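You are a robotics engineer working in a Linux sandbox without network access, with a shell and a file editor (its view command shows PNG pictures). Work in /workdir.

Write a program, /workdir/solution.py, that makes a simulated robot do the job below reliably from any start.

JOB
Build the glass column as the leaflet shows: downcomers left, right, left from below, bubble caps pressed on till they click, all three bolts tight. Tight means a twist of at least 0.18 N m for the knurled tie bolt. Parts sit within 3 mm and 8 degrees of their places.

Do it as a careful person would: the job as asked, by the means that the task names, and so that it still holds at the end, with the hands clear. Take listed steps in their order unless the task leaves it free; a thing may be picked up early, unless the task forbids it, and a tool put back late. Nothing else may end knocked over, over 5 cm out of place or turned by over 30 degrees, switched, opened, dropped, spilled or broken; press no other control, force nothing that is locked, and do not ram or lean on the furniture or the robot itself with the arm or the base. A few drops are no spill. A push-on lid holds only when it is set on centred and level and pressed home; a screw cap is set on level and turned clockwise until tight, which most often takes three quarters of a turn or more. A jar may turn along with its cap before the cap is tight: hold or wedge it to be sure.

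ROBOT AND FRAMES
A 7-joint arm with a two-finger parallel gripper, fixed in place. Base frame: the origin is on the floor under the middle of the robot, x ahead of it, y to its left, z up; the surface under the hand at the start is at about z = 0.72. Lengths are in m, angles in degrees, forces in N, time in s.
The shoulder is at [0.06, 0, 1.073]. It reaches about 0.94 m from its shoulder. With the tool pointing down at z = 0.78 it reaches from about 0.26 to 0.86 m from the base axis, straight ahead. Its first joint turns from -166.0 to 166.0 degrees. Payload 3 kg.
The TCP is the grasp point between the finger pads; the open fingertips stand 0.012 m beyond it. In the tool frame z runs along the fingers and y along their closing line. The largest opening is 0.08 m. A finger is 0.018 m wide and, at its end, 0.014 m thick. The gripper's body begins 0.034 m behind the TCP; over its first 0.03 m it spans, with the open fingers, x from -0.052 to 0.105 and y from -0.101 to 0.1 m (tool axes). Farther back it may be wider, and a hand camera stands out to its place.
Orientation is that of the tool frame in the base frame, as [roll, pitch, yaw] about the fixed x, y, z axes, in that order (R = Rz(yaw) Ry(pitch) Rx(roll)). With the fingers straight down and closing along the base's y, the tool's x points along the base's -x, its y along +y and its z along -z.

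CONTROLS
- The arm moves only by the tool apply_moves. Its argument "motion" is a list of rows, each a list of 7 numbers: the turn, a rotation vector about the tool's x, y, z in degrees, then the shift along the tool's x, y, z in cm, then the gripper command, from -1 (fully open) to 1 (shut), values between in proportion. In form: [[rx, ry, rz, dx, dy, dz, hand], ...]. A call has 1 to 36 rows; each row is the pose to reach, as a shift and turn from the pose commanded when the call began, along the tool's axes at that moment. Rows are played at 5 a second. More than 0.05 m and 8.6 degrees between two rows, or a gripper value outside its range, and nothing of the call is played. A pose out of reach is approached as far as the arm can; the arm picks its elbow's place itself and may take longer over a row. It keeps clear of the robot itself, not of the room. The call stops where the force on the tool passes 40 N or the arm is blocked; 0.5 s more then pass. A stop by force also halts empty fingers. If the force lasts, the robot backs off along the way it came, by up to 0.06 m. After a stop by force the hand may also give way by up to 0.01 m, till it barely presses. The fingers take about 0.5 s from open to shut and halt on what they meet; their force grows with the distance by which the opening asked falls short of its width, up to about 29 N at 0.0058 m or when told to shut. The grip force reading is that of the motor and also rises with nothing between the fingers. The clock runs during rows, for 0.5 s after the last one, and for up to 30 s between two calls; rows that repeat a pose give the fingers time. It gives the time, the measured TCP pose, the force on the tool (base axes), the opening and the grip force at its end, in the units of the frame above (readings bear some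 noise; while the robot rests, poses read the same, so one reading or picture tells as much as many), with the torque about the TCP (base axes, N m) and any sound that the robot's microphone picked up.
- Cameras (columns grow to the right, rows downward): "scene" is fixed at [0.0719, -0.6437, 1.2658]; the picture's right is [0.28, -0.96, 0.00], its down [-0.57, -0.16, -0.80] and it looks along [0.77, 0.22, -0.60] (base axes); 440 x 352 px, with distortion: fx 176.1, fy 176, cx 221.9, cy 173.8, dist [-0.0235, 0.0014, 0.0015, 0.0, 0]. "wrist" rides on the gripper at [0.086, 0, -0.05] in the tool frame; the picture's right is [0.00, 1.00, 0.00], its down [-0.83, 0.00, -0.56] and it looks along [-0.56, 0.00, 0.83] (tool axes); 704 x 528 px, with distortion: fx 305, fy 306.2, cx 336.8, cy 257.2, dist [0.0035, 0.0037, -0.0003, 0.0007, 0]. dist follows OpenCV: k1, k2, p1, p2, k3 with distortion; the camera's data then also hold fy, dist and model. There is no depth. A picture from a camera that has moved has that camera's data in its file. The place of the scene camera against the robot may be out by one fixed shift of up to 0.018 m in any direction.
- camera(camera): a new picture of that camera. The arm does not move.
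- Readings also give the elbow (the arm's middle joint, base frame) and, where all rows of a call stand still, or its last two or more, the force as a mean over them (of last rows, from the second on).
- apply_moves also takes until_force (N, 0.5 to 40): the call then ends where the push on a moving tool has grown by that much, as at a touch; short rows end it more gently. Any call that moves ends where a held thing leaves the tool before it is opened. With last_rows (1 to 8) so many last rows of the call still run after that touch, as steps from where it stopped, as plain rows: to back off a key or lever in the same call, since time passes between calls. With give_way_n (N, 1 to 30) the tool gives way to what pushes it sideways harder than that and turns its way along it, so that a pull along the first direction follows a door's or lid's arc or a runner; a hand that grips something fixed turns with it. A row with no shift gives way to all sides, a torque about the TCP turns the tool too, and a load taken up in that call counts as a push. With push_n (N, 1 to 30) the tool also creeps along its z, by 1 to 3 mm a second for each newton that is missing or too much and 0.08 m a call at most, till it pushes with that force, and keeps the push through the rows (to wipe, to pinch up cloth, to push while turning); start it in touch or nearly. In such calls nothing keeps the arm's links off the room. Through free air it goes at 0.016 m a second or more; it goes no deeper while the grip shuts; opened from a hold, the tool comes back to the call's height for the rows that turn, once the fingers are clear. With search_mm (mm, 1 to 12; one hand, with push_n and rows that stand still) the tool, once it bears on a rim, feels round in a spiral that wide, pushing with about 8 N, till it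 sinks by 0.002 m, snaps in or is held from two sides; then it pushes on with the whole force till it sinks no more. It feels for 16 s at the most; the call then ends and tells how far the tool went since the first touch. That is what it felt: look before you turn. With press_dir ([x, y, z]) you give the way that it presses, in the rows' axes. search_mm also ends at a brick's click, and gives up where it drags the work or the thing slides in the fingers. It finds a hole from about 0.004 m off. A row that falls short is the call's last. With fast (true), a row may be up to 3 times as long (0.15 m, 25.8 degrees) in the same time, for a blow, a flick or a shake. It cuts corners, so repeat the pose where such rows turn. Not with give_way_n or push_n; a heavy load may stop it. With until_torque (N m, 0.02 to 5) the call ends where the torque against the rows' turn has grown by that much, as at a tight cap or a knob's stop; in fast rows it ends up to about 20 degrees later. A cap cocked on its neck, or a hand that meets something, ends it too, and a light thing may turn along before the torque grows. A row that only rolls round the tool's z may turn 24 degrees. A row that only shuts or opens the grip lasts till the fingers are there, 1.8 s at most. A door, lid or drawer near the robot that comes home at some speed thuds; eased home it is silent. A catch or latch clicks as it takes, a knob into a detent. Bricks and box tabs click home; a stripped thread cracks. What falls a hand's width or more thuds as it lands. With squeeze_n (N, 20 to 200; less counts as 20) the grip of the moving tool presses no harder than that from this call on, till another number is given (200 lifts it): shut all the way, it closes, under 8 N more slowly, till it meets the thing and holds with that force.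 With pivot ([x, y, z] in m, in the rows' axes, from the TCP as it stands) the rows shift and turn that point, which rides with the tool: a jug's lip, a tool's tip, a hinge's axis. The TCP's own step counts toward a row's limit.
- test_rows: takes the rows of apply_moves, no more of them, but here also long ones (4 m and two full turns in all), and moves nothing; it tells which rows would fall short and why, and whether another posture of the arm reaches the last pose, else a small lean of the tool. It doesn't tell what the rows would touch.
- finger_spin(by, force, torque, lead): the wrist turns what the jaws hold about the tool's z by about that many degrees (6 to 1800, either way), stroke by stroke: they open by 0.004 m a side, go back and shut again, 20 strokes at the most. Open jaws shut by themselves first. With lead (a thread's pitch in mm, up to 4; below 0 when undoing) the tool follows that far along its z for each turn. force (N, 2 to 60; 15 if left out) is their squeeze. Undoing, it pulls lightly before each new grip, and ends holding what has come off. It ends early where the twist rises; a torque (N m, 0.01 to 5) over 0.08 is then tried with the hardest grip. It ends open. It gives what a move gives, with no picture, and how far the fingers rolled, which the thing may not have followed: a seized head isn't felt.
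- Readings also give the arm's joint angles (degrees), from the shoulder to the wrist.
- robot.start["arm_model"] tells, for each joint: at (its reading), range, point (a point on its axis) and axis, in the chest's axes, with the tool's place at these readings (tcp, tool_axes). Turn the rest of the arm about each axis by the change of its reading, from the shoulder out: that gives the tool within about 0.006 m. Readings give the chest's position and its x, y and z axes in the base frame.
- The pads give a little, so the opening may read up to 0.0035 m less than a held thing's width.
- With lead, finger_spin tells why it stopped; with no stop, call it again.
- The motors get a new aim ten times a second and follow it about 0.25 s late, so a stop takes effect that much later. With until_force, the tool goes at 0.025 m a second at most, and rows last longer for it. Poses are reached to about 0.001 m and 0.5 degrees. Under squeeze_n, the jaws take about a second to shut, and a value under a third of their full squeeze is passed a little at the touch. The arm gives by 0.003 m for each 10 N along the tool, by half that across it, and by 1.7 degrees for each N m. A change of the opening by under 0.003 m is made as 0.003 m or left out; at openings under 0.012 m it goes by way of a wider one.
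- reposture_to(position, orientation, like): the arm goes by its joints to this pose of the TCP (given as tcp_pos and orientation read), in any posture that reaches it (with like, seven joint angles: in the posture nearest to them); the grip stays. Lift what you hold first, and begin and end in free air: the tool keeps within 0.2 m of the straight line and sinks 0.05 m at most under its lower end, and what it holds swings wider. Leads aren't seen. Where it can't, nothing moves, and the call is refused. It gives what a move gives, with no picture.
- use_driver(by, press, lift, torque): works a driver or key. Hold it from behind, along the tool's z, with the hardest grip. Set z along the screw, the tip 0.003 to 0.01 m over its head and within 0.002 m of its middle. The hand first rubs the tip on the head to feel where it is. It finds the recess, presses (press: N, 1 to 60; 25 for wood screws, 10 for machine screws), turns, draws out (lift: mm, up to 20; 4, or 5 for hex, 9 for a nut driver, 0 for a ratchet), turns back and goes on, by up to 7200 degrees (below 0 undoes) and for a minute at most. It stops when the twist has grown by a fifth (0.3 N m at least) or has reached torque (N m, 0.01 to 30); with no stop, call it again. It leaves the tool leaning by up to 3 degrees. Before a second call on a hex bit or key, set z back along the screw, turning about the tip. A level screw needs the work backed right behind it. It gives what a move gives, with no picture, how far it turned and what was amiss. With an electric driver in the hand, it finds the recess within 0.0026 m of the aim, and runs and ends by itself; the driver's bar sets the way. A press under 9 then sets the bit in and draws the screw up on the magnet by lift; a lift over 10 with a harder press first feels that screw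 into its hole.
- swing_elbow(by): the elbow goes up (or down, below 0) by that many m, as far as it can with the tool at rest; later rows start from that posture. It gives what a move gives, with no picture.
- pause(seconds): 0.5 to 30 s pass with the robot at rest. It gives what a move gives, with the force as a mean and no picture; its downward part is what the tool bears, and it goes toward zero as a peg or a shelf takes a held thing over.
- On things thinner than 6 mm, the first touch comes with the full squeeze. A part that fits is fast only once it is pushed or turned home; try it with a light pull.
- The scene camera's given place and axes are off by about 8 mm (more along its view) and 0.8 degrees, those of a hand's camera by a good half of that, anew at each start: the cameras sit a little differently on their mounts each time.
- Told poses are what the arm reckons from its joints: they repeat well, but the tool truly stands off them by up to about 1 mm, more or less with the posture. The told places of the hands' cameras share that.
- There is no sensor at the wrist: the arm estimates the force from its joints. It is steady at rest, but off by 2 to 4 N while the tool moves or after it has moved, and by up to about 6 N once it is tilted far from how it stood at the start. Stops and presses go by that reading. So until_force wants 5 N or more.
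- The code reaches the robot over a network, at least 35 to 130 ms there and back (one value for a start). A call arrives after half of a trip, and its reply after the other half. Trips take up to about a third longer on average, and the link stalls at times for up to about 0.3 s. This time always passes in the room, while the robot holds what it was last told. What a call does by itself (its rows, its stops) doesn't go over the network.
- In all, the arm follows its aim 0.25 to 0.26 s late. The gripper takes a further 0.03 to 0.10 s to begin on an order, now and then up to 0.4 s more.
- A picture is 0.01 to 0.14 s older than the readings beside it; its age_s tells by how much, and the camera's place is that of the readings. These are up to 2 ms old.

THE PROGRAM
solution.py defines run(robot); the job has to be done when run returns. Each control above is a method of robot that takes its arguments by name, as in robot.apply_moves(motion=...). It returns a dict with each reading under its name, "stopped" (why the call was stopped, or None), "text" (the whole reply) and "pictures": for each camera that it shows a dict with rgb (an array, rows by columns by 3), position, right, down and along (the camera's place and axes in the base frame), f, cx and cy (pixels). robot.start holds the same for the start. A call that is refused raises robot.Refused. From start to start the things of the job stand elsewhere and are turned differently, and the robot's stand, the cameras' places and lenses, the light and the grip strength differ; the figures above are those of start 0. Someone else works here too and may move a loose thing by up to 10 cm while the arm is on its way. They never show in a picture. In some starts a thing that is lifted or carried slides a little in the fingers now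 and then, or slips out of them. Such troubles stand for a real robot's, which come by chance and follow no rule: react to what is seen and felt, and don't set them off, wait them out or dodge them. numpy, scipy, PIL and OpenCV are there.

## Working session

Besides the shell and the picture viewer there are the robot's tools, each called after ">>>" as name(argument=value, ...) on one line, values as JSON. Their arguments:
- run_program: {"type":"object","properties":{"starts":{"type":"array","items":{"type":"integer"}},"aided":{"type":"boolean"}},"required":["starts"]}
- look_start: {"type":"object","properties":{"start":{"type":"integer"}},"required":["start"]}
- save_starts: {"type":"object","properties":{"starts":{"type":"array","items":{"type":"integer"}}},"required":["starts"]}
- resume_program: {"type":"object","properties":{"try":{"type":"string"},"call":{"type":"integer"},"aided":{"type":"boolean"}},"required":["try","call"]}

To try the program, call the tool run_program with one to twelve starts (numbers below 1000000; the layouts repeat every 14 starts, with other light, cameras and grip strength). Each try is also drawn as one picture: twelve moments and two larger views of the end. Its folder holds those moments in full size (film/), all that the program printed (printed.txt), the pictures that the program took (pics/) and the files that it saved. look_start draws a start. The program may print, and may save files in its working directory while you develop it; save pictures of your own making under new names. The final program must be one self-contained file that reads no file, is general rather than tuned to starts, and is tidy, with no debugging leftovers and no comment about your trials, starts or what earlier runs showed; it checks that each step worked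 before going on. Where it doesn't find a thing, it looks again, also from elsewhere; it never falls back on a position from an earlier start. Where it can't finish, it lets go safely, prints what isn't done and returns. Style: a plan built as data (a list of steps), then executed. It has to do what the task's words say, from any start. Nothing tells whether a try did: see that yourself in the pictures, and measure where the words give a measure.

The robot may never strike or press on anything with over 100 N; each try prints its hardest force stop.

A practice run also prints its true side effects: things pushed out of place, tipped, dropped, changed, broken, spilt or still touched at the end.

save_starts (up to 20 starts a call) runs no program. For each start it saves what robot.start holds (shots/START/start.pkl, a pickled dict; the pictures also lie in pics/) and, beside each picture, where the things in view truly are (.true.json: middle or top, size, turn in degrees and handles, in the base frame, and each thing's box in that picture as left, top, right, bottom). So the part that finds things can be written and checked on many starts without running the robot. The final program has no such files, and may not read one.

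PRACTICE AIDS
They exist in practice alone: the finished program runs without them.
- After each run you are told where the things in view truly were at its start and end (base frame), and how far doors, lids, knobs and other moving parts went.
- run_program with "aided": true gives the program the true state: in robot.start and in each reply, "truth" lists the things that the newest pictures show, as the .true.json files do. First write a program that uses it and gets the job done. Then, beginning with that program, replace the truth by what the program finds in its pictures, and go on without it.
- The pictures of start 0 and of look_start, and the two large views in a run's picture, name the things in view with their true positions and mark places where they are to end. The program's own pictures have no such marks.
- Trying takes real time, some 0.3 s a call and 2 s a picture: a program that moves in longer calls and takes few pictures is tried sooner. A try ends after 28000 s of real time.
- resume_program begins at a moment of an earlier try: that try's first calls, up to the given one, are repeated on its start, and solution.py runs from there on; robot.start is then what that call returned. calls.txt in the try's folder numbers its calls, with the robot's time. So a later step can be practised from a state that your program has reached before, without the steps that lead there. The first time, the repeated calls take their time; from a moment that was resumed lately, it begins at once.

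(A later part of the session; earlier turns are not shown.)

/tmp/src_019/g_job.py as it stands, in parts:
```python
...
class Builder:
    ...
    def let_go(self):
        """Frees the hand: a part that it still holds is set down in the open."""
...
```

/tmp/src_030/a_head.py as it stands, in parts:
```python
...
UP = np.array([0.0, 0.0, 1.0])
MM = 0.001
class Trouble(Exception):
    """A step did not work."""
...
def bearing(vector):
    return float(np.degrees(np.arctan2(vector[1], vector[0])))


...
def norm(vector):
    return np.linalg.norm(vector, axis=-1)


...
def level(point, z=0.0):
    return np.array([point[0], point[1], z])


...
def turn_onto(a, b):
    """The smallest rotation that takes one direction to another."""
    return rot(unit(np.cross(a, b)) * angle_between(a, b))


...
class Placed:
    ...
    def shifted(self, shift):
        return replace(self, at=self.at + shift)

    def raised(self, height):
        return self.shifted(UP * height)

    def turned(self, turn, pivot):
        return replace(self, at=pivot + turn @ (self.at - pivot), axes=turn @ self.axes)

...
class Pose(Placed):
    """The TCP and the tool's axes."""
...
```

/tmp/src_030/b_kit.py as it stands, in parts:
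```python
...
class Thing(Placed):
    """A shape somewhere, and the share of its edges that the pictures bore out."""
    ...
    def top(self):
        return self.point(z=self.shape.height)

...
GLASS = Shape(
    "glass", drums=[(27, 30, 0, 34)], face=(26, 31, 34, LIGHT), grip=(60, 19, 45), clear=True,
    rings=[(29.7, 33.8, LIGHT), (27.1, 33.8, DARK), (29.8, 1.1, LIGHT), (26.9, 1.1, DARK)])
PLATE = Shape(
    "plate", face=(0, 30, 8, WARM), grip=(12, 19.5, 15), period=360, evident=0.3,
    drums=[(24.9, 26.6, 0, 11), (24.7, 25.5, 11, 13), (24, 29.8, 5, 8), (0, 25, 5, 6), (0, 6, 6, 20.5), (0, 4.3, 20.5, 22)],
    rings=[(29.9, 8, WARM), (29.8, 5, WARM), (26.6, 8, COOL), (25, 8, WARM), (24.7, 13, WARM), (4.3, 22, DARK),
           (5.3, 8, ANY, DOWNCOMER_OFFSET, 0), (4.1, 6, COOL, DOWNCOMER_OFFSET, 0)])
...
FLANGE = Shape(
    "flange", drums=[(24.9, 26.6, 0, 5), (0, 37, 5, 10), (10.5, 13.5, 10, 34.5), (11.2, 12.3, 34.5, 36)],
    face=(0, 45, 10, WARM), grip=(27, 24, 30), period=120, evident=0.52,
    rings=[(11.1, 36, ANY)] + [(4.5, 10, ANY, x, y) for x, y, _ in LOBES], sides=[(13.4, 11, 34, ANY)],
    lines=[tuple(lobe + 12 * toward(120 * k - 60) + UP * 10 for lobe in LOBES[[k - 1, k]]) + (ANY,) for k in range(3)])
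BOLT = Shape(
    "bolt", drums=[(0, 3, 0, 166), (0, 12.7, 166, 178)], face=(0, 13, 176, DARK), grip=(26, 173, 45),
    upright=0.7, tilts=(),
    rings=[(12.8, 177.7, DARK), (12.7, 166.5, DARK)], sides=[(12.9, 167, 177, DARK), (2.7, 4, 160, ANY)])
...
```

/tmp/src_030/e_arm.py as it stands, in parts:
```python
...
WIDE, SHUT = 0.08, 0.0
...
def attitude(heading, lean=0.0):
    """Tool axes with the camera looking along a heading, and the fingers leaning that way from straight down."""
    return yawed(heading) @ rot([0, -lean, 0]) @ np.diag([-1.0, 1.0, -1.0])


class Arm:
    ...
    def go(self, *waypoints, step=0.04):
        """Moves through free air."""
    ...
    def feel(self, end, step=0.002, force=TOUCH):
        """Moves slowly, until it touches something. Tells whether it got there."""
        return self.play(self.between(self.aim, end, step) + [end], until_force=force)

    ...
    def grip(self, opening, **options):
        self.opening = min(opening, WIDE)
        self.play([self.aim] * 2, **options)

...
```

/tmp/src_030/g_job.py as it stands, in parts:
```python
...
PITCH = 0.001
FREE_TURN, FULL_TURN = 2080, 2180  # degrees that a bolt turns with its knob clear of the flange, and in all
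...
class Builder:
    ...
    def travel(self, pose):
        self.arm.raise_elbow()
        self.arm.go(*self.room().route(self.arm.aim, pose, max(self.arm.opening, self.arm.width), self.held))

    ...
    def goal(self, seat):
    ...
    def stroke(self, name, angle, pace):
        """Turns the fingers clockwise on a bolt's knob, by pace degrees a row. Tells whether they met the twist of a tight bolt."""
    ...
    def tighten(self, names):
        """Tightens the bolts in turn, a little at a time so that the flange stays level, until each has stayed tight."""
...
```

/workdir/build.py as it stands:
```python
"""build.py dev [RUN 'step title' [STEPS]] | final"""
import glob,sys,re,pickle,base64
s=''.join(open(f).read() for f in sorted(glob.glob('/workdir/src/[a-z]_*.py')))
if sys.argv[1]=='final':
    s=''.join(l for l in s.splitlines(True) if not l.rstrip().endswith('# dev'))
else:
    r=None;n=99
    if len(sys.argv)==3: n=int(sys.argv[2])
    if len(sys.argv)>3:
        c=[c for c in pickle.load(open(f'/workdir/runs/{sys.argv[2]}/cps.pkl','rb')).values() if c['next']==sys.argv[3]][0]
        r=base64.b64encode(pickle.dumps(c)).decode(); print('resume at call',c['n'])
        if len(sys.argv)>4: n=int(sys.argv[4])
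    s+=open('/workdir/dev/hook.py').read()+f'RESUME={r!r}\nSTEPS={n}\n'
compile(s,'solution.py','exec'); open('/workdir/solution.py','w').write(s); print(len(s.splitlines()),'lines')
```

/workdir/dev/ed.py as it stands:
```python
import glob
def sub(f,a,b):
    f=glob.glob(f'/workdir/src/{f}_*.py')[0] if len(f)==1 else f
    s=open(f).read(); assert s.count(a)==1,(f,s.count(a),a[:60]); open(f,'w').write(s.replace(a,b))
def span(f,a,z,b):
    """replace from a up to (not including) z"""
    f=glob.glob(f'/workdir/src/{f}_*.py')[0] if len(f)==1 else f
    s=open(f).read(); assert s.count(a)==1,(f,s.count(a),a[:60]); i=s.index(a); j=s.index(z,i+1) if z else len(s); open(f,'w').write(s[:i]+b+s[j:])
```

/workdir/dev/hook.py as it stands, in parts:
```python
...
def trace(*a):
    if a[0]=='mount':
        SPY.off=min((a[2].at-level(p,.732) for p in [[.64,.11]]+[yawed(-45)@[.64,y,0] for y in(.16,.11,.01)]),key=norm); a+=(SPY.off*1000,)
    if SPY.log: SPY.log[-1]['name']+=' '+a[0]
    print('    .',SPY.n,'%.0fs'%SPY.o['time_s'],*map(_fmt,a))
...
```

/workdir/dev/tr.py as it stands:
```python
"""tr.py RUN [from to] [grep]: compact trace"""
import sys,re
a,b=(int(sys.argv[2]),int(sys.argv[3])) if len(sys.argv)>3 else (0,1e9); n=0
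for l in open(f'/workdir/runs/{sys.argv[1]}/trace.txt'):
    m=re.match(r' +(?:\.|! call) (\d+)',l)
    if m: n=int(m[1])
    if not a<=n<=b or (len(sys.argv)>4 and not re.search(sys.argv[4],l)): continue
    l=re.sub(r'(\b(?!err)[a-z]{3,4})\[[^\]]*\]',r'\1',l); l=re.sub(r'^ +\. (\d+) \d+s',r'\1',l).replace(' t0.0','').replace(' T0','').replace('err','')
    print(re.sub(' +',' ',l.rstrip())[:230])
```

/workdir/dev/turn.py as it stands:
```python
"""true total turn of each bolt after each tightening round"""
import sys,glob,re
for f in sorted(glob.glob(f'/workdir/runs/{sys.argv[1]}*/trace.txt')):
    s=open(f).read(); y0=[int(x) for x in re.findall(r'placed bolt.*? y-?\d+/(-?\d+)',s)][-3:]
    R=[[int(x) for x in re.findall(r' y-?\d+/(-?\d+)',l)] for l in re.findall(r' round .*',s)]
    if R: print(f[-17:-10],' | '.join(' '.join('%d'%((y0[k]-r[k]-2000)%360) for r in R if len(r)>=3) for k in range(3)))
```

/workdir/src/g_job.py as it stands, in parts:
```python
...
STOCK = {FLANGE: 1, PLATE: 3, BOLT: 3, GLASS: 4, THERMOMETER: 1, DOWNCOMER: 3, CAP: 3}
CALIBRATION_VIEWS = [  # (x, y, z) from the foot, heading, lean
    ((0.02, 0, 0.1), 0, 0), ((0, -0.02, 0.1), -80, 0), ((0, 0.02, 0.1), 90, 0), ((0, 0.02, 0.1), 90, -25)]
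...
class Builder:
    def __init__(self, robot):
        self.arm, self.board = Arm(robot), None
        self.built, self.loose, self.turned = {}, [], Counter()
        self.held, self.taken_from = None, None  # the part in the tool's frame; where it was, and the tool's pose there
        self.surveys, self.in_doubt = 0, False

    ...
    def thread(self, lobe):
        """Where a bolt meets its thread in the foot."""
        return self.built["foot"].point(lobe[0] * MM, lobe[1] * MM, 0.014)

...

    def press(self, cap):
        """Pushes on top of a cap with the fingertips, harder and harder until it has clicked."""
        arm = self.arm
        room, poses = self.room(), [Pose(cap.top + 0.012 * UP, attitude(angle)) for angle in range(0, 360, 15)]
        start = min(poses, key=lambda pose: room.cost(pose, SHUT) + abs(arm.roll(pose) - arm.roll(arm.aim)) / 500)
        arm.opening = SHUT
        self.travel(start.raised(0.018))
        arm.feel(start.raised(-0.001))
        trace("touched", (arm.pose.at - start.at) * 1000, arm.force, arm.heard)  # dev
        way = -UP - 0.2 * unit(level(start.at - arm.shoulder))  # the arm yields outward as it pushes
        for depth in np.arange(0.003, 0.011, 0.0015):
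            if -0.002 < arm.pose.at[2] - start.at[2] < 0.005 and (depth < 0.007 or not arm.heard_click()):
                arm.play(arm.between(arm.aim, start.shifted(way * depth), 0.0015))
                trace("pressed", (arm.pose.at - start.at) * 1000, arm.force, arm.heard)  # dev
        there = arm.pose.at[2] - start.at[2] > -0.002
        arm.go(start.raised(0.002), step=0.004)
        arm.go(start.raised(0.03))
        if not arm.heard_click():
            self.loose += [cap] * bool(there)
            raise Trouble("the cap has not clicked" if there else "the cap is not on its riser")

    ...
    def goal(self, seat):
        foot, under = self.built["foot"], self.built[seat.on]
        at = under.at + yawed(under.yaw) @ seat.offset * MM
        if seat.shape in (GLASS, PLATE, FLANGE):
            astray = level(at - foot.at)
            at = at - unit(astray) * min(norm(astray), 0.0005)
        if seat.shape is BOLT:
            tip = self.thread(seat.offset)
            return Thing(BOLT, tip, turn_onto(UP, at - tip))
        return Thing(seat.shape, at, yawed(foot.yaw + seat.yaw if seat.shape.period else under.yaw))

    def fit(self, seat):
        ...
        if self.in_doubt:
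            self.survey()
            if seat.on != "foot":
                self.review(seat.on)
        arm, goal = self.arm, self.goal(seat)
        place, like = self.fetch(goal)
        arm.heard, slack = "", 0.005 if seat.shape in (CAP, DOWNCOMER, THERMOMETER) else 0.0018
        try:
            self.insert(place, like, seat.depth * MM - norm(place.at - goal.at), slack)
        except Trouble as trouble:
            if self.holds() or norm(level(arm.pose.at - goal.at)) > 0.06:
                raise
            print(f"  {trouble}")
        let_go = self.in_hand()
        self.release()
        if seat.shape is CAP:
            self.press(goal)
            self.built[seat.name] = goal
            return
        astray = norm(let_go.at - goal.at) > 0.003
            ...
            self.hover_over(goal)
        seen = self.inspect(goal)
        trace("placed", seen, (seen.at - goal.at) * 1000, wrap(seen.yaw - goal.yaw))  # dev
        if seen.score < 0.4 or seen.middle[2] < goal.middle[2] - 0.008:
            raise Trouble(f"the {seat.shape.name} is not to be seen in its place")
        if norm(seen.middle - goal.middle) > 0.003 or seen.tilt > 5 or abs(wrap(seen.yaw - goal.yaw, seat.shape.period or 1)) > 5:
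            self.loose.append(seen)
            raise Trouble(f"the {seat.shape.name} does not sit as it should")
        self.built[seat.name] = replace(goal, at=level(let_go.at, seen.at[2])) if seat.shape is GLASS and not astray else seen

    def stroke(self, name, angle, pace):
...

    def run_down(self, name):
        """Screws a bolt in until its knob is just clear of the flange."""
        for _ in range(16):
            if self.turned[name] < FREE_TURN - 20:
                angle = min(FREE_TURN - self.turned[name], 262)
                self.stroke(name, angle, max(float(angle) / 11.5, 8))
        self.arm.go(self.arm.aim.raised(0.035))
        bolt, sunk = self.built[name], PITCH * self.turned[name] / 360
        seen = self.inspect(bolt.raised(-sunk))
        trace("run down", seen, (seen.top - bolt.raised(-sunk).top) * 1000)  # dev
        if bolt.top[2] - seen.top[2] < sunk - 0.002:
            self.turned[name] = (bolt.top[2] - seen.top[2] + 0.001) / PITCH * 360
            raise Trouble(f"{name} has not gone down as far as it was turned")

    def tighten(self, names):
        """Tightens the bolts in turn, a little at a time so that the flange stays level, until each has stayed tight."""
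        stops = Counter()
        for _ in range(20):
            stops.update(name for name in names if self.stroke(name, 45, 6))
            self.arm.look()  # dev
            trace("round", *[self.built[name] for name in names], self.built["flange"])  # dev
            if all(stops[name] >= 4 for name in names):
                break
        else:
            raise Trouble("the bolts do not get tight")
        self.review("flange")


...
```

```bash
cd /workdir/dev; python - <<'E'
import glob,re,numpy as np
A=[]
for f in sorted(glob.glob('/workdir/runs/022*/trace.txt')+glob.glob('/workdir/runs/031*/trace.txt')+glob.glob('/workdir/runs/028*/trace.txt')):
    fz=None;R=[]
    for l in open(f):
        if ' mount ' in l: fz=float(re.search(r'foot\[[^,]*,[^,]*,([^\]]*)\]',l)[1])
        if ' lowered ' in l: lo=[[float(x) for x in s.split()] for s in re.findall(r'\[([^\]]*)\]',l)]
        m=re.search(r'placed (glas|plat|flan)\[[^,]*,[^,]*,([^\]]*)\].*; \[([^\]]*)\]',l)
        if m and fz:
            sz=float(m[2]); gz=sz-float(m[3].split()[2]); n0=20 if m[1]=='glas' else 49
            nom=fz+n0+37*round((gz-fz-n0)/37); R.append((lo[0][2],lo[0][2]+gz-nom,sz-nom,lo[1][2]))
    A+=R
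A=np.array(A); A=A[abs(A[:,0])<4]
for k,n in enumerate(['short now','short nominal','seen-nominal','force']): print(n,np.percentile(A[:,k],[0,2,10,50,90,98,100]).round(1))
E
```

```text
short now [-1.  -0.8 -0.6 -0.   0.5  0.8  1.7]
short nominal [-1.3 -0.8 -0.5 -0.   0.3  0.6  1.1]
seen-nominal [-15.7  -0.9  -0.5   0.    0.3   0.6   4.4]
force [-2.5 -0.7  0.2  2.3  4.3  5.5  6.3]
```

```bash
cd /workdir/dev; python - <<'E'
from ed import *
sub('g','''        self.built, self.loose, self.turned = {}, [], Counter()
''','''        self.built, self.loose = {}, []
        self.turned, self.unscrewed = Counter(), {}  # for each bolt: how far it has been turned; how high it stood before
''')
sub('g','lobe[1] * MM, 0.014)','lobe[1] * MM, 0.0133)')
sub('g','''    def press(self, cap):''','''    def true_up(self, goal):
        """Takes up the play of a part that is seated and still held: a bolt goes upright, the column over the foot."""
        arm, axis = self.arm, goal.at if goal.shape is BOLT else self.built["foot"].at
        pose = arm.aim.turned(turn_onto(goal.axes[:, 2], UP), goal.at).shifted(level(axis - goal.at))
        if norm(pose.at - arm.aim.at) > 0.0002:
            before = arm.pose, arm.force  # dev
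            arm.feel(pose, 0.001)
            trace("trued", (pose.at - before[0].at) * 1000, (arm.pose.at - before[0].at) * 1000, arm.force - before[1])  # dev

    def press(self, cap):''')
sub('g','''        if seat.shape in (GLASS, PLATE, FLANGE):
            astray''','''        if seat.shape in STACKED:
            astray''')
sub('g','''CALIBRATION_VIEWS = [''','''STACKED = (GLASS, PLATE, FLANGE)
CALIBRATION_VIEWS = [''')
sub('g','''norm(place.at - goal.at), slack)
''','''norm(place.at - goal.at), slack)
            if seat.shape in (*STACKED, BOLT):
                self.true_up(goal)
''')
sub('g','''        self.built[seat.name] = replace(goal, at=level(let_go.at, seen.at[2])) if seat.shape is GLASS and not astray else seen
''','''        if seat.shape is GLASS and not astray:
            seen = replace(goal, at=(let_go.at + seen.at) / 2)
        if seat.shape is BOLT and seen.tilt > 0.5:  # the fingers will stand it upright as they turn it
            seen = Thing(BOLT, goal.at)
        self.built[seat.name] = seen.raised(goal.at[2] - seen.at[2])
''')
span('g','    def run_down(self, name):','    def tighten(','''    def knob_height(self, name):
        """Touches the top of a bolt's knob with the fingertips and returns the height of the tool there."""
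        arm, bolt = self.arm, self.built[name]
        above = Pose(bolt.top + 0.024 * UP, attitude(bearing(bolt.at - arm.shoulder) + 135))
        self.travel(above)
        arm.grip(SHUT)
        missed = arm.feel(above.raised(-0.026), 0.0015)
        height = arm.pose.at[2]
        trace("knob", name, (height - 0.012 - bolt.top[2]) * 1000, arm.force)  # dev
        arm.go(above, step=0.01)
        if missed:
            raise Trouble(f"the fingers did not meet {name}")
        return height

    def run_down(self, name):
        """Screws a bolt in until its knob is just clear of the flange, and feels whether it has sunk that far."""
        if name not in self.unscrewed:
            self.unscrewed[name] = self.knob_height(name)
        for _ in range(16):
            if self.turned[name] < FREE_TURN - 20:
                angle = min(FREE_TURN - self.turned[name], 262)
                self.stroke(name, angle, max(float(angle) / 11.5, 8))
        gained = (self.unscrewed[name] - self.knob_height(name)) / PITCH * 360
        trace("run down", gained, self.turned[name])  # dev
        if gained < FREE_TURN - 250:
            self.turned[name] = max(gained, 0)
            raise Trouble(f"{name} has not gone down as far as it was turned")

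''')
sub('g','''        for _ in range(20):
            stops''','''        for _ in range(24):
            stops''')
sub('g','stops[name] >= 4','stops[name] >= 6')
E
grep -n 'moment' ../src/*.py; cd ..; python build.py dev 031_start110 'fit bolt 1'
```

```text
../src/e_arm.py:25:        self.force, self.moment, self.width = np.array(reply["wrist_force"]), np.array(reply["moment"]), reply["width"]
resume at call 455
1455 lines
```

```bash
cd /workdir/dev; python - <<'E'
from ed import *
sub('e','''self.force, self.moment, self.width = np.array(reply["wrist_force"]), np.array(reply["moment"]), reply["width"]''','''self.force, self.width = np.array(reply["wrist_force"]), reply["width"]''')
E
cd ..; grep -c true_up src/g_job.py; python build.py dev 031_start110 'fit bolt 1'
```

```text
2
resume at call 455
1455 lines
```

>>> resume_program(try="031_start110", call=455, aided=true)

```text
start 110: the program ran to its end; ended at 1581 s after 532 calls; force stops 0; side effects: none; picture: runs/032_start110/film.png
truly, at the start (base frame, m): sight glass middle [0.765, 0.475, 0.749], turned -90.0 degrees; bubble plate middle [0.77, 0.28, 0.75], turned 90.0 degrees; brass downcomer middle [0.595, -0.04, 0.75], turned -90.0 degrees; sight glass middle [0.765, 0.38, 0.749], turned -90.0 degrees; bubble plate middle [0.68, 0.28, 0.75], turned -90.0 degrees; brass downcomer middle [0.595, -0.095, 0.75], turned -90.0 degrees; sight glass middle [0.68, 0.458, 0.749], turned -1.0 degrees; bubble plate middle [0.59, 0.28, 0.75], turned 90.0 degrees; brass downcomer middle [0.595, -0.15, 0.75], turned -90.0 degrees; sight glass middle [0.665, 0.38, 0.749], turned -90.0 degrees; three-lobed head flange middle [0.648, -0.235, 0.757], turned -90.0 degrees; dial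 thermometer middle [0.528, -0.127, 0.751], turned -59.0 degrees; bubble cap middle [0.623, -0.006, 0.741], turned 30.0 degrees; bubble cap middle [0.655, -0.095, 0.741], turned -90.0 degrees; bubble cap middle [0.672, -0.149, 0.741], turned -35.0 degrees; knurled tie bolt middle [0.77, -0.05, 0.821], turned -90.0 degrees
truly, at the end (base frame, m): sight glass middle [0.64, 0.109, 0.88], turned -62.0 degrees; bubble plate middle [0.641, 0.108, 0.866], turned 88.0 degrees; sight glass middle [0.641, 0.108, 0.806], turned -71.0 degrees; bubble plate middle [0.641, 0.109, 0.792], turned 88.0 degrees; sight glass middle [0.641, 0.108, 0.843], turned -61.0 degrees; bubble plate middle [0.641, 0.108, 0.829], turned -89.0 degrees; sight glass middle [0.641, 0.109, 0.769], turned -106.0 degrees; three-lobed head flange middle [0.654, 0.109, 0.91], turned -90.0 degrees; dial thermometer middle [0.641, 0.109, 0.927], turned -88.0 degrees; knurled tie bolt middle [0.693, 0.109, 0.828], turned -165.0 degrees; knurled tie bolt middle [0.615, 0.154, 0.828], turned -97.0 degrees; knurled tie bolt middle [0.615, 0.064, 0.828], turned -77.0 degrees; column foot middle [0.646, 0.109, 0.744], turned -90.0 degrees; column kit board middle [0.67, 0.11, 0.748], turned -90.0 degrees
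 bolt 1 has not gone down as far as it was turned | bolt 2 has not gone down as far as it was turned | bolt 3 has not gone down as far as it was turned | the thermometer does not sit as it should |the column is built
```

```bash
cd /workdir/dev; python tr.py 032_start110 0 9999 'trued|knob|run down|placed|review|^  [a-z]|stroke' | cut -c1-130 | head -100; python turn.py 032
```

```text
473 trued [-2.26 1.61 -0.89] [-1.6 1.7 -0.2] [-1.3 2.1 0.3]
478 placed bolt s85 [-0.0,-0.0,0.4] y-0/-135; [-0.01 -0.21 0.14] -0.01
504 trued [-2.4 0.28 -0.01] [-0.2 0. 0.1] [ 5.8 -1.3 -1.8]
509 placed bolt s75 [-0.9,0.5,0.3] y0/-75; [ 0.26 0.55 -0.01] 0.00
525 trued [-1.54 0.67 -0.67] [-2.1 0.7 -0.9] [-2.9 -2.4 0.3]
530 placed bolt s77 [0.0,0.7,-0.0] y0/-60; [-0.12 -0.19 -0.3 ] 0.01
533 knob bolt 1 1.05 [-0.9 0.6 3.4]
536 knob bolt 1 0.95 [-1.2 0.9 2.4]
537 run down 36.00 2748.99
 bolt 1 has not gone down as far as it was turned
542 stroke bolt 1 298.36 False [-4.7 2.9 1.3]
548 stroke bolt 1 560.74 False [-4.9 5.4 1.5]
554 stroke bolt 1 823.29 False [-3.9 1.9 2.3]
560 stroke bolt 1 1085.54 False [-4.2 3.5 4. ]
566 stroke bolt 1 1348.10 False [-1.9 2.1 1.9]
572 stroke bolt 1 1610.47 False [-4.1 2.2 3. ]
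578 stroke bolt 1 1872.91 False [-3.7 2.9 3.4]
584 stroke bolt 1 2080.37 False [-1.9 2.8 1.4]
589 knob bolt 1 -4.65 [-2.3 1.1 1. ]
590 run down 2052.00 2080.37
593 knob bolt 2 0.85 [-1.7 0.3 1.6]
596 knob bolt 2 0.75 [-0.5 0.4 -0.3]
597 run down 36.00 2261.21
 bolt 2 has not gone down as far as it was turned
602 stroke bolt 2 297.95 False [-4.5 -1.5 3.5]
607 stroke bolt 2 429.31 True [-0.3 -1.5 -0.2]
612 stroke bolt 2 691.07 False [0. 0.5 1.1]
618 stroke bolt 2 953.00 False [ 0. -1.4 4.1]
623 stroke bolt 2 963.69 True [-0.7 0.9 2.5]
628 stroke bolt 2 1225.96 False [-0.6 0.2 0.4]
634 stroke bolt 2 1488.01 False [-0.5 -0.9 2.3]
640 stroke bolt 2 1750.32 False [-0.8 -1.7 3.2]
646 stroke bolt 2 2012.68 False [-2.3 -0.5 3.5]
651 stroke bolt 2 2080.28 False [2.9 2.6 1.6]
655 knob bolt 2 -4.95 [-0.5 0.1 0.8]
656 run down 2088.00 2080.28
659 knob bolt 3 1.15 [0.5 0.9 1.2]
662 knob bolt 3 0.95 [0.4 0.4 1.5]
663 run down 72.00 2339.83
 bolt 3 has not gone down as far as it was turned
667 stroke bolt 3 128.25 True [-0.7 -0.6 2.4]
672 stroke bolt 3 390.72 False [-0.5 1.6 4.2]
677 stroke bolt 3 409.75 True [-0.8 1. 1.1]
682 stroke bolt 3 672.07 False [-0.4 4.6 0.6]
688 stroke bolt 3 862.43 True [-1.5 1.5 0.6]
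694 stroke bolt 3 1124.92 False [1.7 1.9 3.5]
700 stroke bolt 3 1386.91 False [1. 1. 1.5]
706 stroke bolt 3 1648.90 False [-0.9 1.8 2.7]
711 stroke bolt 3 1701.59 True [-1.4 2. 0. ]
716 stroke bolt 3 1963.89 False [-0.6 0.6 0.6]
721 stroke bolt 3 2080.41 False [-1.3 0.5 0.5]
725 knob bolt 3 -4.55 [1.1 0.5 0.3]
726 run down 2052.00 2080.41
730 stroke bolt 1 2125.64 False [-0.3 -0.4 1.6]
735 stroke bolt 2 2125.61 False [-0.6 0.7 0.5]
740 stroke bolt 3 2087.44 True [-1. -0.4 -0.6]
747 stroke bolt 1 2170.70 False [-3.1 -1.6 0.7]
752 stroke bolt 2 2170.46 False [0.6 0.1 1.2]
757 stroke bolt 3 2132.49 False [0.6 1.1 0.7]
763 stroke bolt 1 2186.96 True [0.3 1.7 1.8]
769 stroke bolt 2 2178.82 True [ 0.3 0.8 -0.1]
775 stroke bolt 3 2164.47 True [0. 1.5 0.9]
782 stroke bolt 1 2190.05 True [0.2 1.7 1.4]
788 stroke bolt 2 2179.66 True [-1.1 0.3 1.1]
794 stroke bolt 3 2175.04 True [-1.6 0.3 0.8]
801 stroke bolt 1 2191.73 True [-3.2 -0.3 2. ]
807 stroke bolt 2 2181.86 True [-1.7 -0.1 2.6]
813 stroke bolt 3 2177.50 True [-0.5 -0.2 1.9]
820 stroke bolt 1 2210.29 True [0.2 1.3 1.9]
826 stroke bolt 2 2199.63 True [-2.5 0.6 1.5]
832 stroke bolt 3 2181.42 True [0.5 0. 0.9]
839 stroke bolt 1 2229.22 True [-1.1 0.9 1.6]
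845 stroke bolt 2 2213.65 True [-1.2 -1.4 1. ]
851 stroke bolt 3 2196.45 True [-0.7 0.9 1.3]
858 stroke bolt 1 2273.82 False [0.5 1. 0.9]
863 stroke bolt 2 2215.83 True [-0.6 0.6 0.2]
869 stroke bolt 3 2220.75 True [-1.6 1.1 1.8]
876 stroke bolt 1 2277.39 True [-1.5 1.1 1.8]
882 stroke bolt 2 2235.07 True [-0.2 1.1 0.7]
888 stroke bolt 3 2240.99 True [-3.7 1.1 1.6]
895 review flan s62 [-0.8,0.4,-0.1] y0/-90; [-1.92 0.76 0.58]
922 review flan s60 [-0.7,0.4,-0.3] y1/-90; [0.11 0.06 0.37]
940 placed ther s89 t2.4 [0.1,-0.2,0.3] y132/-79; [ 1.65 -0.79 -0.01] 8.38
 the thermometer does not sit as it should
967 review flan s52 [-0.9,0.2,0.1] y0/-90; [-0.11 -0.15 0.84]
986 placed ther s80 [-0.9,0.4,-0.1] y123/-88; [-0.14 0.13 -0.37] 0.21
tart110 88 133 169 189 189 189 190 190 190 | 87 131 162 180 181 181 181 181 182 | 38 83 132 158 173 174 176 176 177
```

```bash
cd /workdir; rm -rf /tmp/src_032; cp -r src /tmp/src_032; python build.py dev; cat src/c_view.py src/d_find.py
```

```text
1455 lines


# ---------------------------------------------------------------- pictures

def finger_boxes(opening):
    """The fingers as boxes (low corner, high corner) in the tool frame."""
    half = opening / 2
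    steps = [(0.009, half, half + 0.0155, -0.007, 0.012),
             (0.010, half + 0.007, half + 0.021, -0.018, -0.007),
             (0.011, half + 0.008, half + 0.027, -0.034, -0.018)]
    return ([[(-x, y0, z0), (x, y1, z1)] for x, y0, y1, z0, z1 in steps]
            + [[(-x, -y1, z0), (x, -y0, z1)] for x, y0, y1, z0, z1 in steps])


def corners(boxes):
    pick = np.array([[i, j, k] for i in (0, 1) for j in (0, 1) for k in (0, 1)])
    return np.array(boxes)[:, pick, np.arange(3)]


class View:
    """A picture of the wrist camera, whose mount is a shift (mm) and a turn (degrees) off its place (lens) on the tool."""

    def __init__(self, picture, lens, mount, pose, opening):
        self.picture, self.pose, self.opening = picture, pose, opening
        self.rgb = cv2.GaussianBlur(np.asarray(picture["rgb"], np.float32), (0, 0), 0.7)
        left, _, right = np.linalg.svd(np.array([picture["right"], picture["down"], picture["along"]]).T)
        self.told = pose.point(*lens), left @ right
        self.mount(mount)
        self.mask_hand()

    def mount(self, mount):
        self.eye = self.told[0] + self.told[1] @ mount[:3] * MM
        self.axes = self.told[1] @ rot(mount[3:])

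    def mask_hand(self):
        self.free = np.zeros(self.rgb.shape[:2], np.uint8)
        self.free[5:-5, 5:-5] = 1
        for box in corners(finger_boxes(self.opening) + [[(-0.02, -0.1, -0.05), (0.02, 0.1, -0.034)]]):
            outline = cv2.convexHull(self.project(self.pose.at + box @ self.pose.axes.T).astype(np.int32))
            cv2.fillConvexPoly(self.free, outline, 0)
            cv2.polylines(self.free, [outline], True, 0, 5)

    def project(self, points):
        """Pixel coordinates of base-frame points; what is behind the lens falls outside the picture."""
        picture, local = self.picture, (points - self.eye) @ self.axes
        depth = np.maximum(local[..., 2], 1e-6)
        x, y = np.clip(local[..., 0] / depth, -4, 4), np.clip(local[..., 1] / depth, -4, 4)
        k1, k2, p1, p2, k3 = picture.get("dist", (0, 0, 0, 0, 0))
        r = x * x + y * y
        gain = 1 + r * (k1 + r * (k2 + r * k3))
        column = picture["f"] * (x * gain + 2 * p1 * x * y + p2 * (r + 2 * x * x)) + picture["cx"]
        row = picture.get("fy", picture["f"]) * (y * gain + p1 * (r + 2 * y * y) + 2 * p2 * x * y) + picture["cy"]
        return np.stack([column, row], -1) - 0.5

    @staticmethod
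    def read(image, pixels, method=cv2.INTER_LINEAR):
        flat = pixels.reshape(-1, 2).astype(np.float32)
        padded = np.resize(flat, (len(flat) // 1024 + 1, 1024, 2))
        values = cv2.remap(image, padded, None, method).reshape(-1, *image.shape[2:])
        return values[:len(flat)].reshape(*pixels.shape[:-1], *image.shape[2:])

    def colour(self, points):
        return self.read(self.rgb, self.project(points))

    def shows(self, points):
        return self.read(self.free, self.project(points), cv2.INTER_NEAREST) > 0


def warmth(rgb):
    return (rgb[..., 0] - rgb[..., 2]) / (abs(rgb.mean(-1)) + 10)


def inside(shape, points, margin=0.15):
    """Which points (mm, in the shape's frame) lie in its body."""
    radius, z = np.hypot(points[..., 0], points[..., 1]), points[..., 2]
    return np.any([(radius > (inner + margin if inner else -1)) & (radius < outer - margin)
                   & (z > low - 0.01) & (z < high - 0.01) for inner, outer, low, high in shape.drums], 0)


def outline(thing, view, others=()):
    """The edges of a thing that a view shows: points (m, its own frame), tangents, outward directions, cues."""
    shape, eye = thing.shape, (view.eye - thing.at) @ thing.axes / MM
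    edges = []
    for radius, z, cue, *centre in shape.rings:
        out = circle(1, int(16 + 2 * radius))
        edges.append((out * radius + [*(centre or (0, 0)), z], np.cross(UP, out), out, cue))
    for radius, low, high, cue in shape.sides:
        if norm(eye[:2]) > 2 * radius:
            for sign in (-1, 1):
                out = toward(bearing(eye) + sign * np.degrees(np.arccos(radius / norm(eye[:2]))))
                edges.append((out * radius + np.linspace(UP * low, UP * high, int(5 + (high - low) / 5)), UP, out, cue))
    for start, end, cue in shape.lines:
        along = unit(np.subtract(end, start))
        count = int(np.clip(norm(np.subtract(end, start)) / 3, 12, 32))
        edges.append((np.linspace(start, end, count)[1:-1], along, np.cross(along, UP), cue))
    points, tangents, outs = (np.vstack([np.broadcast_to(edge[k], edge[0].shape) for edge in edges]) for k in range(3))
    cues = np.concatenate([np.full(len(edge[0]), edge[3]) for edge in edges])
    rays = points[:, None] + unit(eye - points)[:, None] * np.geomspace(0.6, 70, 36)[:, None]
    seen = view.shows(thing.at + points * MM @ thing.axes.T)
    for other in (thing, *others):
        if not other.shape.clear and norm(other.middle - thing.middle) < 0.06 + thing.shape.height / 2:
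            seen &= ~inside(other.shape, ((thing.at - other.at) / MM + rays @ thing.axes.T) @ other.axes).any(1)
    return points[seen] * MM, tangents[seen], outs[seen], cues[seen]


def edge_pixels(thing, view, points, tangents, outs):
    """Where edges fall in the picture, and their outward normals there."""
    pixels, ahead, beyond = (view.project(thing.at + (points + 1e-4 * step) @ thing.axes.T) for step in (0, tangents, outs))
    normals = unit(ahead - pixels)[:, ::-1] * [1, -1]
    return pixels, normals * np.where(((beyond - pixels) * normals).sum(1) < 0, -1, 1)[:, None]


def edge_profiles(view, pixels, normals, cues, reach):
    """Along each normal, in half pixels: the strength of an edge there, and whether it is of the expected kind."""
    offsets = np.arange(-2 * np.ceil(reach) - 4, 2 * np.ceil(reach) + 5) / 2
    rgb = view.read(view.rgb, pixels[:, None] + offsets[:, None] * normals[:, None], cv2.INTER_CUBIC)
    strength = norm(rgb[:, 4:-2] - rgb[:, 2:-4])
    lighter = (rgb[:, 2:-4] - rgb[:, 4:-2]).sum(-1)
    warmer = warmth(rgb[:, :-6]) - warmth(rgb[:, 6:])
    fitting = np.choose(cues[:, None], [True, lighter < 0, lighter > 0, warmer > 0.07, warmer < -0.07])
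    return offsets[3:-3], strength, fitting


def nearest_edges(view, pixels, normals, cues, reach):
    """How far along each normal the picture has the edge; nan where it has none."""
    offsets, strength, fitting = edge_profiles(view, pixels, normals, cues, reach)
    before, here, after = strength[:, :-2], strength[:, 1:-1], strength[:, 2:]
    peaks = (here >= after) & (here > before) & (here > 4) & fitting[:, 1:-1]
    merit = peaks * np.sqrt(here) * np.exp(-(offsets[1:-1] / reach) ** 2)
    best = np.arange(len(pixels)), merit.argmax(1)
    fraction = (before[best] - after[best]) / np.minimum(before[best] - 2 * here[best] + after[best], -1e-6) / 4
    return np.where(merit[best] > 0, offsets[1:-1][best[1]] + fraction, np.nan)


def adjust(views, pose_of, spread, reaches=(3, 2, 2), start=None, others=()):
    """Fits the parameters of pose_of (prior: zero, give or take spread) to the edges in the views.

    Returns them and the thing, scored by the share of its edges that the pictures bear out.
    """
    spread = np.array(spread, float)
    values = np.zeros(len(spread)) if start is None else np.array(start, float)
    free, score = np.flatnonzero(spread), 0.0
    for reach in reaches:
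        slopes, misses = [], []
        for view in views:
            thing = pose_of(values)
            points, tangents, outs, cues = outline(thing, view, others)
            if len(points) < 8:
                continue
            pixels, normals = edge_pixels(thing, view, points, tangents, outs)
            grain = max(1.0, view.picture["f"] * 0.55 * MM / norm(thing.top - view.eye))
            misses.append(nearest_edges(view, pixels, normals, cues, reach * grain) / grain)
            columns = []
            for nudge in np.eye(len(values))[free] * 0.01:
                moved = pose_of(values + nudge)
                columns.append(((view.project(moved.at + points @ moved.axes.T) - pixels) * normals).sum(1) / 0.01)
            slopes.append(np.transpose(columns) / grain)
        if not misses:
            break
        slopes, misses = np.vstack(slopes), np.concatenate(misses)
        found, misses, step = ~np.isnan(misses), np.nan_to_num(misses), np.zeros(len(free))
        for _ in range(8):
            weighted = slopes.T * found / (1 + ((misses - slopes @ step) / (reach / 4)) ** 2)
            step = np.linalg.solve(weighted @ slopes + np.diag(spread[free] ** -2),
                                   weighted @ misses - values[free] / spread[free] ** 2)
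        values[free] += step
        score = float(np.mean(found & (abs(misses - slopes @ step) < 1.0)))
    return values, replace(pose_of(values), score=score)


def best_shift(views, thing, directions, span, others=()):
    """The shift (mm along two directions, up to span) at which a thing's edges match the pictures best."""
    steps = np.linspace(-span, span, 2 * int(np.clip(span * 2, 6, 25)) + 1)
    shifts = np.stack(np.meshgrid(steps, steps), -1).reshape(-1, 2)
    merit = np.zeros(len(shifts))
    for view in views:
        points, tangents, outs, cues = outline(thing, view, others)
        if len(points) < 8:
            continue
        pixels, normals = edge_pixels(thing, view, points, tangents, outs)
        moved = view.project(thing.at + points @ thing.axes.T + (shifts * MM @ directions)[:, None])
        along = ((moved - pixels) * normals).sum(-1)
        offsets, strength, fitting = edge_profiles(view, pixels, normals, cues, abs(along).max() + 1)
        strength = (strength * fitting)[np.arange(len(points)), np.rint((along - offsets[0]) * 2).astype(int)]
        merit += (strength / (strength + 15)).sum(1)
    return shifts[np.argmax(merit - 1e-6 * norm(shifts))]


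def best_turn(views, thing, reach, others=()):
    """A thing turned about its own axis to where its holes, corners or marks match the pictures best."""
    marks = replace(thing.shape, rings=[ring for ring in thing.shape.rings if ring[3:]], sides=[])

    def merit(angle):
        turned, total = replace(thing.spun(angle), shape=marks), 0.0
        for view in views:
            points, tangents, outs, cues = outline(turned, view, others)
            if len(points):
                _, strength, fitting = edge_profiles(view, *edge_pixels(turned, view, points, tangents, outs), cues, reach)
                strength = np.minimum((strength * fitting).max(1), np.median((strength * fitting).max(1)))
                total += ((strength - 5) / (strength + 15)).sum()
        return total

    return thing.spun(max(np.arange(0, thing.shape.period, 4), key=merit, default=0))


def displaced(thing, frame, pivot, change):
    """A thing shifted (mm) along and turned (degrees) about the axes of a frame at a pivot."""
    return thing.turned(rot(frame @ change[3:]), pivot).shifted(frame @ change[:3] * MM)


def locate(views, thing, spread, span=0, frame=np.eye(3), pivot=None, others=()):
    """Refines a thing's pose; spread tells how far it may be off in shift (mm) and turn (degrees)."""
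    pivot = thing.at if pivot is None else pivot
    start = np.zeros(6)
    if span:
        loosest = np.argsort(spread[:3])[1:]
        start[loosest] = best_shift(views, thing, frame.T[loosest], span, others)
    return adjust(views, lambda change: displaced(thing, frame, pivot, change), spread, start=start, others=others)[1]


def calibrate(views, foot):
    """The camera's mount and the foot's pose that best explain several views of the foot."""
    def pose_of(values):
        for view in views:
            view.mount(values[:6])
        return displaced(foot, np.eye(3), foot.at, values[6:])

    values, foot = adjust(views, pose_of, [5, 5, 5, 0.6, 0.6, 0.6, 8, 8, 2, 0, 0, 3], (24, 18, 12, 8, 5, 3, 2, 2))
    return values[:6], foot
# ---------------------------------------------------------------- finding things

CELL = 0.0015
LOW = 0.024  # the most that a loose thing is above the ground, on a holder or on the foot


def steepness(view, points, covers=()):
    """How steeply a view looks down on points; 0 where it doesn't show them or one of the covers is in the way."""
    free = view.free.copy()
    for cover in covers:
        cv2.fillConvexPoly(free, cv2.convexHull(view.project(cover).astype(np.int32)), 0)
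    return view.read(cv2.erode(free, None), view.project(points), cv2.INTER_NEAREST) * unit(view.eye - points)[..., 2]


def spots(views, grid, face, count, covers=()):
    """The points of a level grid around which the pictures look most like a face."""
    inner, outer, _, cue = face
    steep, rgb = np.zeros(grid.shape[:2]), np.zeros(grid.shape, np.float32)
    for view in views:
        here = steepness(view, grid, covers)
        rgb[here > steep] = view.colour(grid)[here > steep]
        steep = np.maximum(steep, here)
    lightness, shown = np.log(rgb.mean(-1) + 10), (steep > 0).astype(np.float32)
    tone = {WARM: warmth(rgb) + 0.4 * lightness, LIGHT: lightness, DARK: -lightness}[cue]
    band = max(4, (outer - inner) / 3)
    half = int((outer + band) * MM / CELL)
    x, y = np.mgrid[-half:half + 1, -half:half + 1] * CELL / MM
    off = np.maximum(inner - np.hypot(x, y), np.hypot(x, y) - outer)

    def contrast(quarter):
        masks = [(quarter & zone) / (quarter & zone).sum() for zone in (off <= 0, (off > 0) & (off <= band))]
        shares = [cv2.filter2D(shown, -1, mask) for mask in masks]
        means = [cv2.filter2D(tone * shown, -1, mask) / np.maximum(share, 0.1) for mask, share in zip(masks, shares)]
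        return (means[0] - means[1]) * (np.minimum(*shares) > 0.3)

    merit = np.sort([contrast((x * sx >= 0) & (y * sy >= 0)) for sx in (-1, 1) for sy in (-1, 1)], 0)[:3].mean(0)
    peaks = (merit > 0.02) & (merit == cv2.dilate(merit, np.ones((half * 4 // 3 | 1,) * 2)))
    return list(grid[peaks][np.argsort(-merit[peaks])[:count]])


def views_of(views, point, count, covers=()):
    """The views that show a point, the steepest first."""
    steep = [steepness(view, point + circle(0.012, 6), covers).min() for view in views]
    return [views[k] for k in np.argsort(steep)[::-1][:count] if steep[k] > 0]


def recognise(views, thing, others=()):
    """Fits a rough guess to the views: across the first one, then along its line of sight, then freely."""
    thing = locate(views[:1], thing, [5, 5, 0, 0, 0, 0], 6 + thing.shape.radius / MM / 4, others=others)
    if len(views) > 1:
        sight = unit(views[0].eye - thing.middle)
        directions = np.array([sight, 0.1 * unit(np.cross(sight, views[1].eye - thing.middle))])
        thing = thing.shifted(best_shift(views, thing, directions, 18, others) * MM @ directions)
    for _ in range(2):
        thing = locate(views, thing, [5, 5, 5, 3, 3, 3], pivot=thing.middle, others=others)
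    return thing


def plain(shape):
    """A shape without the edges that depend on how it is turned."""
    return replace(shape, rings=[ring for ring in shape.rings if not ring[3:]], lines=[])


def standing_at(views, shape, spot, others=()):
    guess = locate(views[:1], Thing(plain(shape), spot - UP * shape.face[2] * MM), [5, 5, 0, 0, 0, 0], 8, others=others)
    guess = replace(guess, shape=shape)
    return recognise(views, best_turn(views[:1], guess, 2), others) if guess.score > 0.2 else guess


def tilted_at(views, board, shape, spot, tilt, others=()):
    """The best fit of a tilted thing that has one of its ends where the first view sees a spot."""
    sight, guesses = spot - views[0].eye, []
    for angle, share in product(range(0, 360, 20), (0.3, 0.75)):
        guess = Thing(plain(shape), spot, yawed(angle) @ rot([0, tilt, 0]))
        for _ in range(2):
            end = guess.point(z=share * shape.height)
            guess = guess.shifted(spot + sight * (end - spot)[2] / sight[2] - end)
            guess = guess.raised(-board.lift(guess))
        guesses.append(locate(views[:2], guess, [5, 5, 3, 3, 3, 8], 25, pivot=guess.middle, others=others))
    return replace(recognise(views, max(guesses, key=lambda guess: guess.score), others), shape=shape)


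def find(views, board, shape, count, known):
    """Up to count things of a shape that the views show on or near the board, apart from the known ones."""
    own = board.holders_of.get(shape, [])
    foreign = [holder for holder in board.holders if holder not in own]
    others, found = board.holders + known, []

    def vacant(point):
        return all(norm((point - thing.middle)[:2]) > thing.shape.radius + 0.003 for thing in known + found + foreign)

    def accept(things):
        for thing in sorted(things, key=lambda thing: -thing.score):
            least = min(shape.evident, 0.48) if thing.fallen else shape.evident
            if len(found) < count and thing.score > least and -0.006 < board.lift(thing) < LOW and vacant(thing.middle):
                found.append(thing.settled(max(shape.upright, 8)) or thing)

    covers = [board.leaflet] + [thing.skin for thing in known + foreign if not thing.shape.clear]
    tall = [cover for cover in covers if cover[:, 2].min() > board.frame.at[2] + LOW]
    rise = UP * shape.face[2] * MM
    places = [holder.at + rise for holder in own]
    if shape is not BOLT:  # a bolt stands nowhere but in a holder
        places = spots(views, board.grid(CELL, 0.13) + rise, shape.face, 3 * count + 4, covers) + places
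    places = [(spot, near) for spot in places if vacant(spot) and (near := views_of(views, spot, 3, tall))]
    accept([standing_at(near, shape, spot, others) for spot, near in places])
    places = [(spot, near) for spot, near in places if vacant(spot) and len(found) < count][:6]
    accept([tilted_at(near, board, shape, spot, tilt, others) for spot, near in places for tilt in shape.tilts])
    return found


def find_foot(view):
    """The foot as one view shows it, with its front toward the robot, or None."""
    x, y = np.meshgrid(np.arange(0, 1.0, CELL), np.arange(-0.9, 0.9, CELL))
    grid = np.stack([x, y, 0 * x + TABLE - BOARD[0, 2] + FOOT.face[2] * MM], -1)
    feet = [standing_at([view], FOOT, spot) for spot in spots([view], grid, FOOT.face, 8)]
    foot = max(feet, key=lambda foot: foot.score, default=None)
    if foot and foot.score > FOOT.evident:
        return replace(foot, axes=yawed(bearing(foot.at) + wrap(foot.yaw - bearing(foot.at), 180)))
    return None
```

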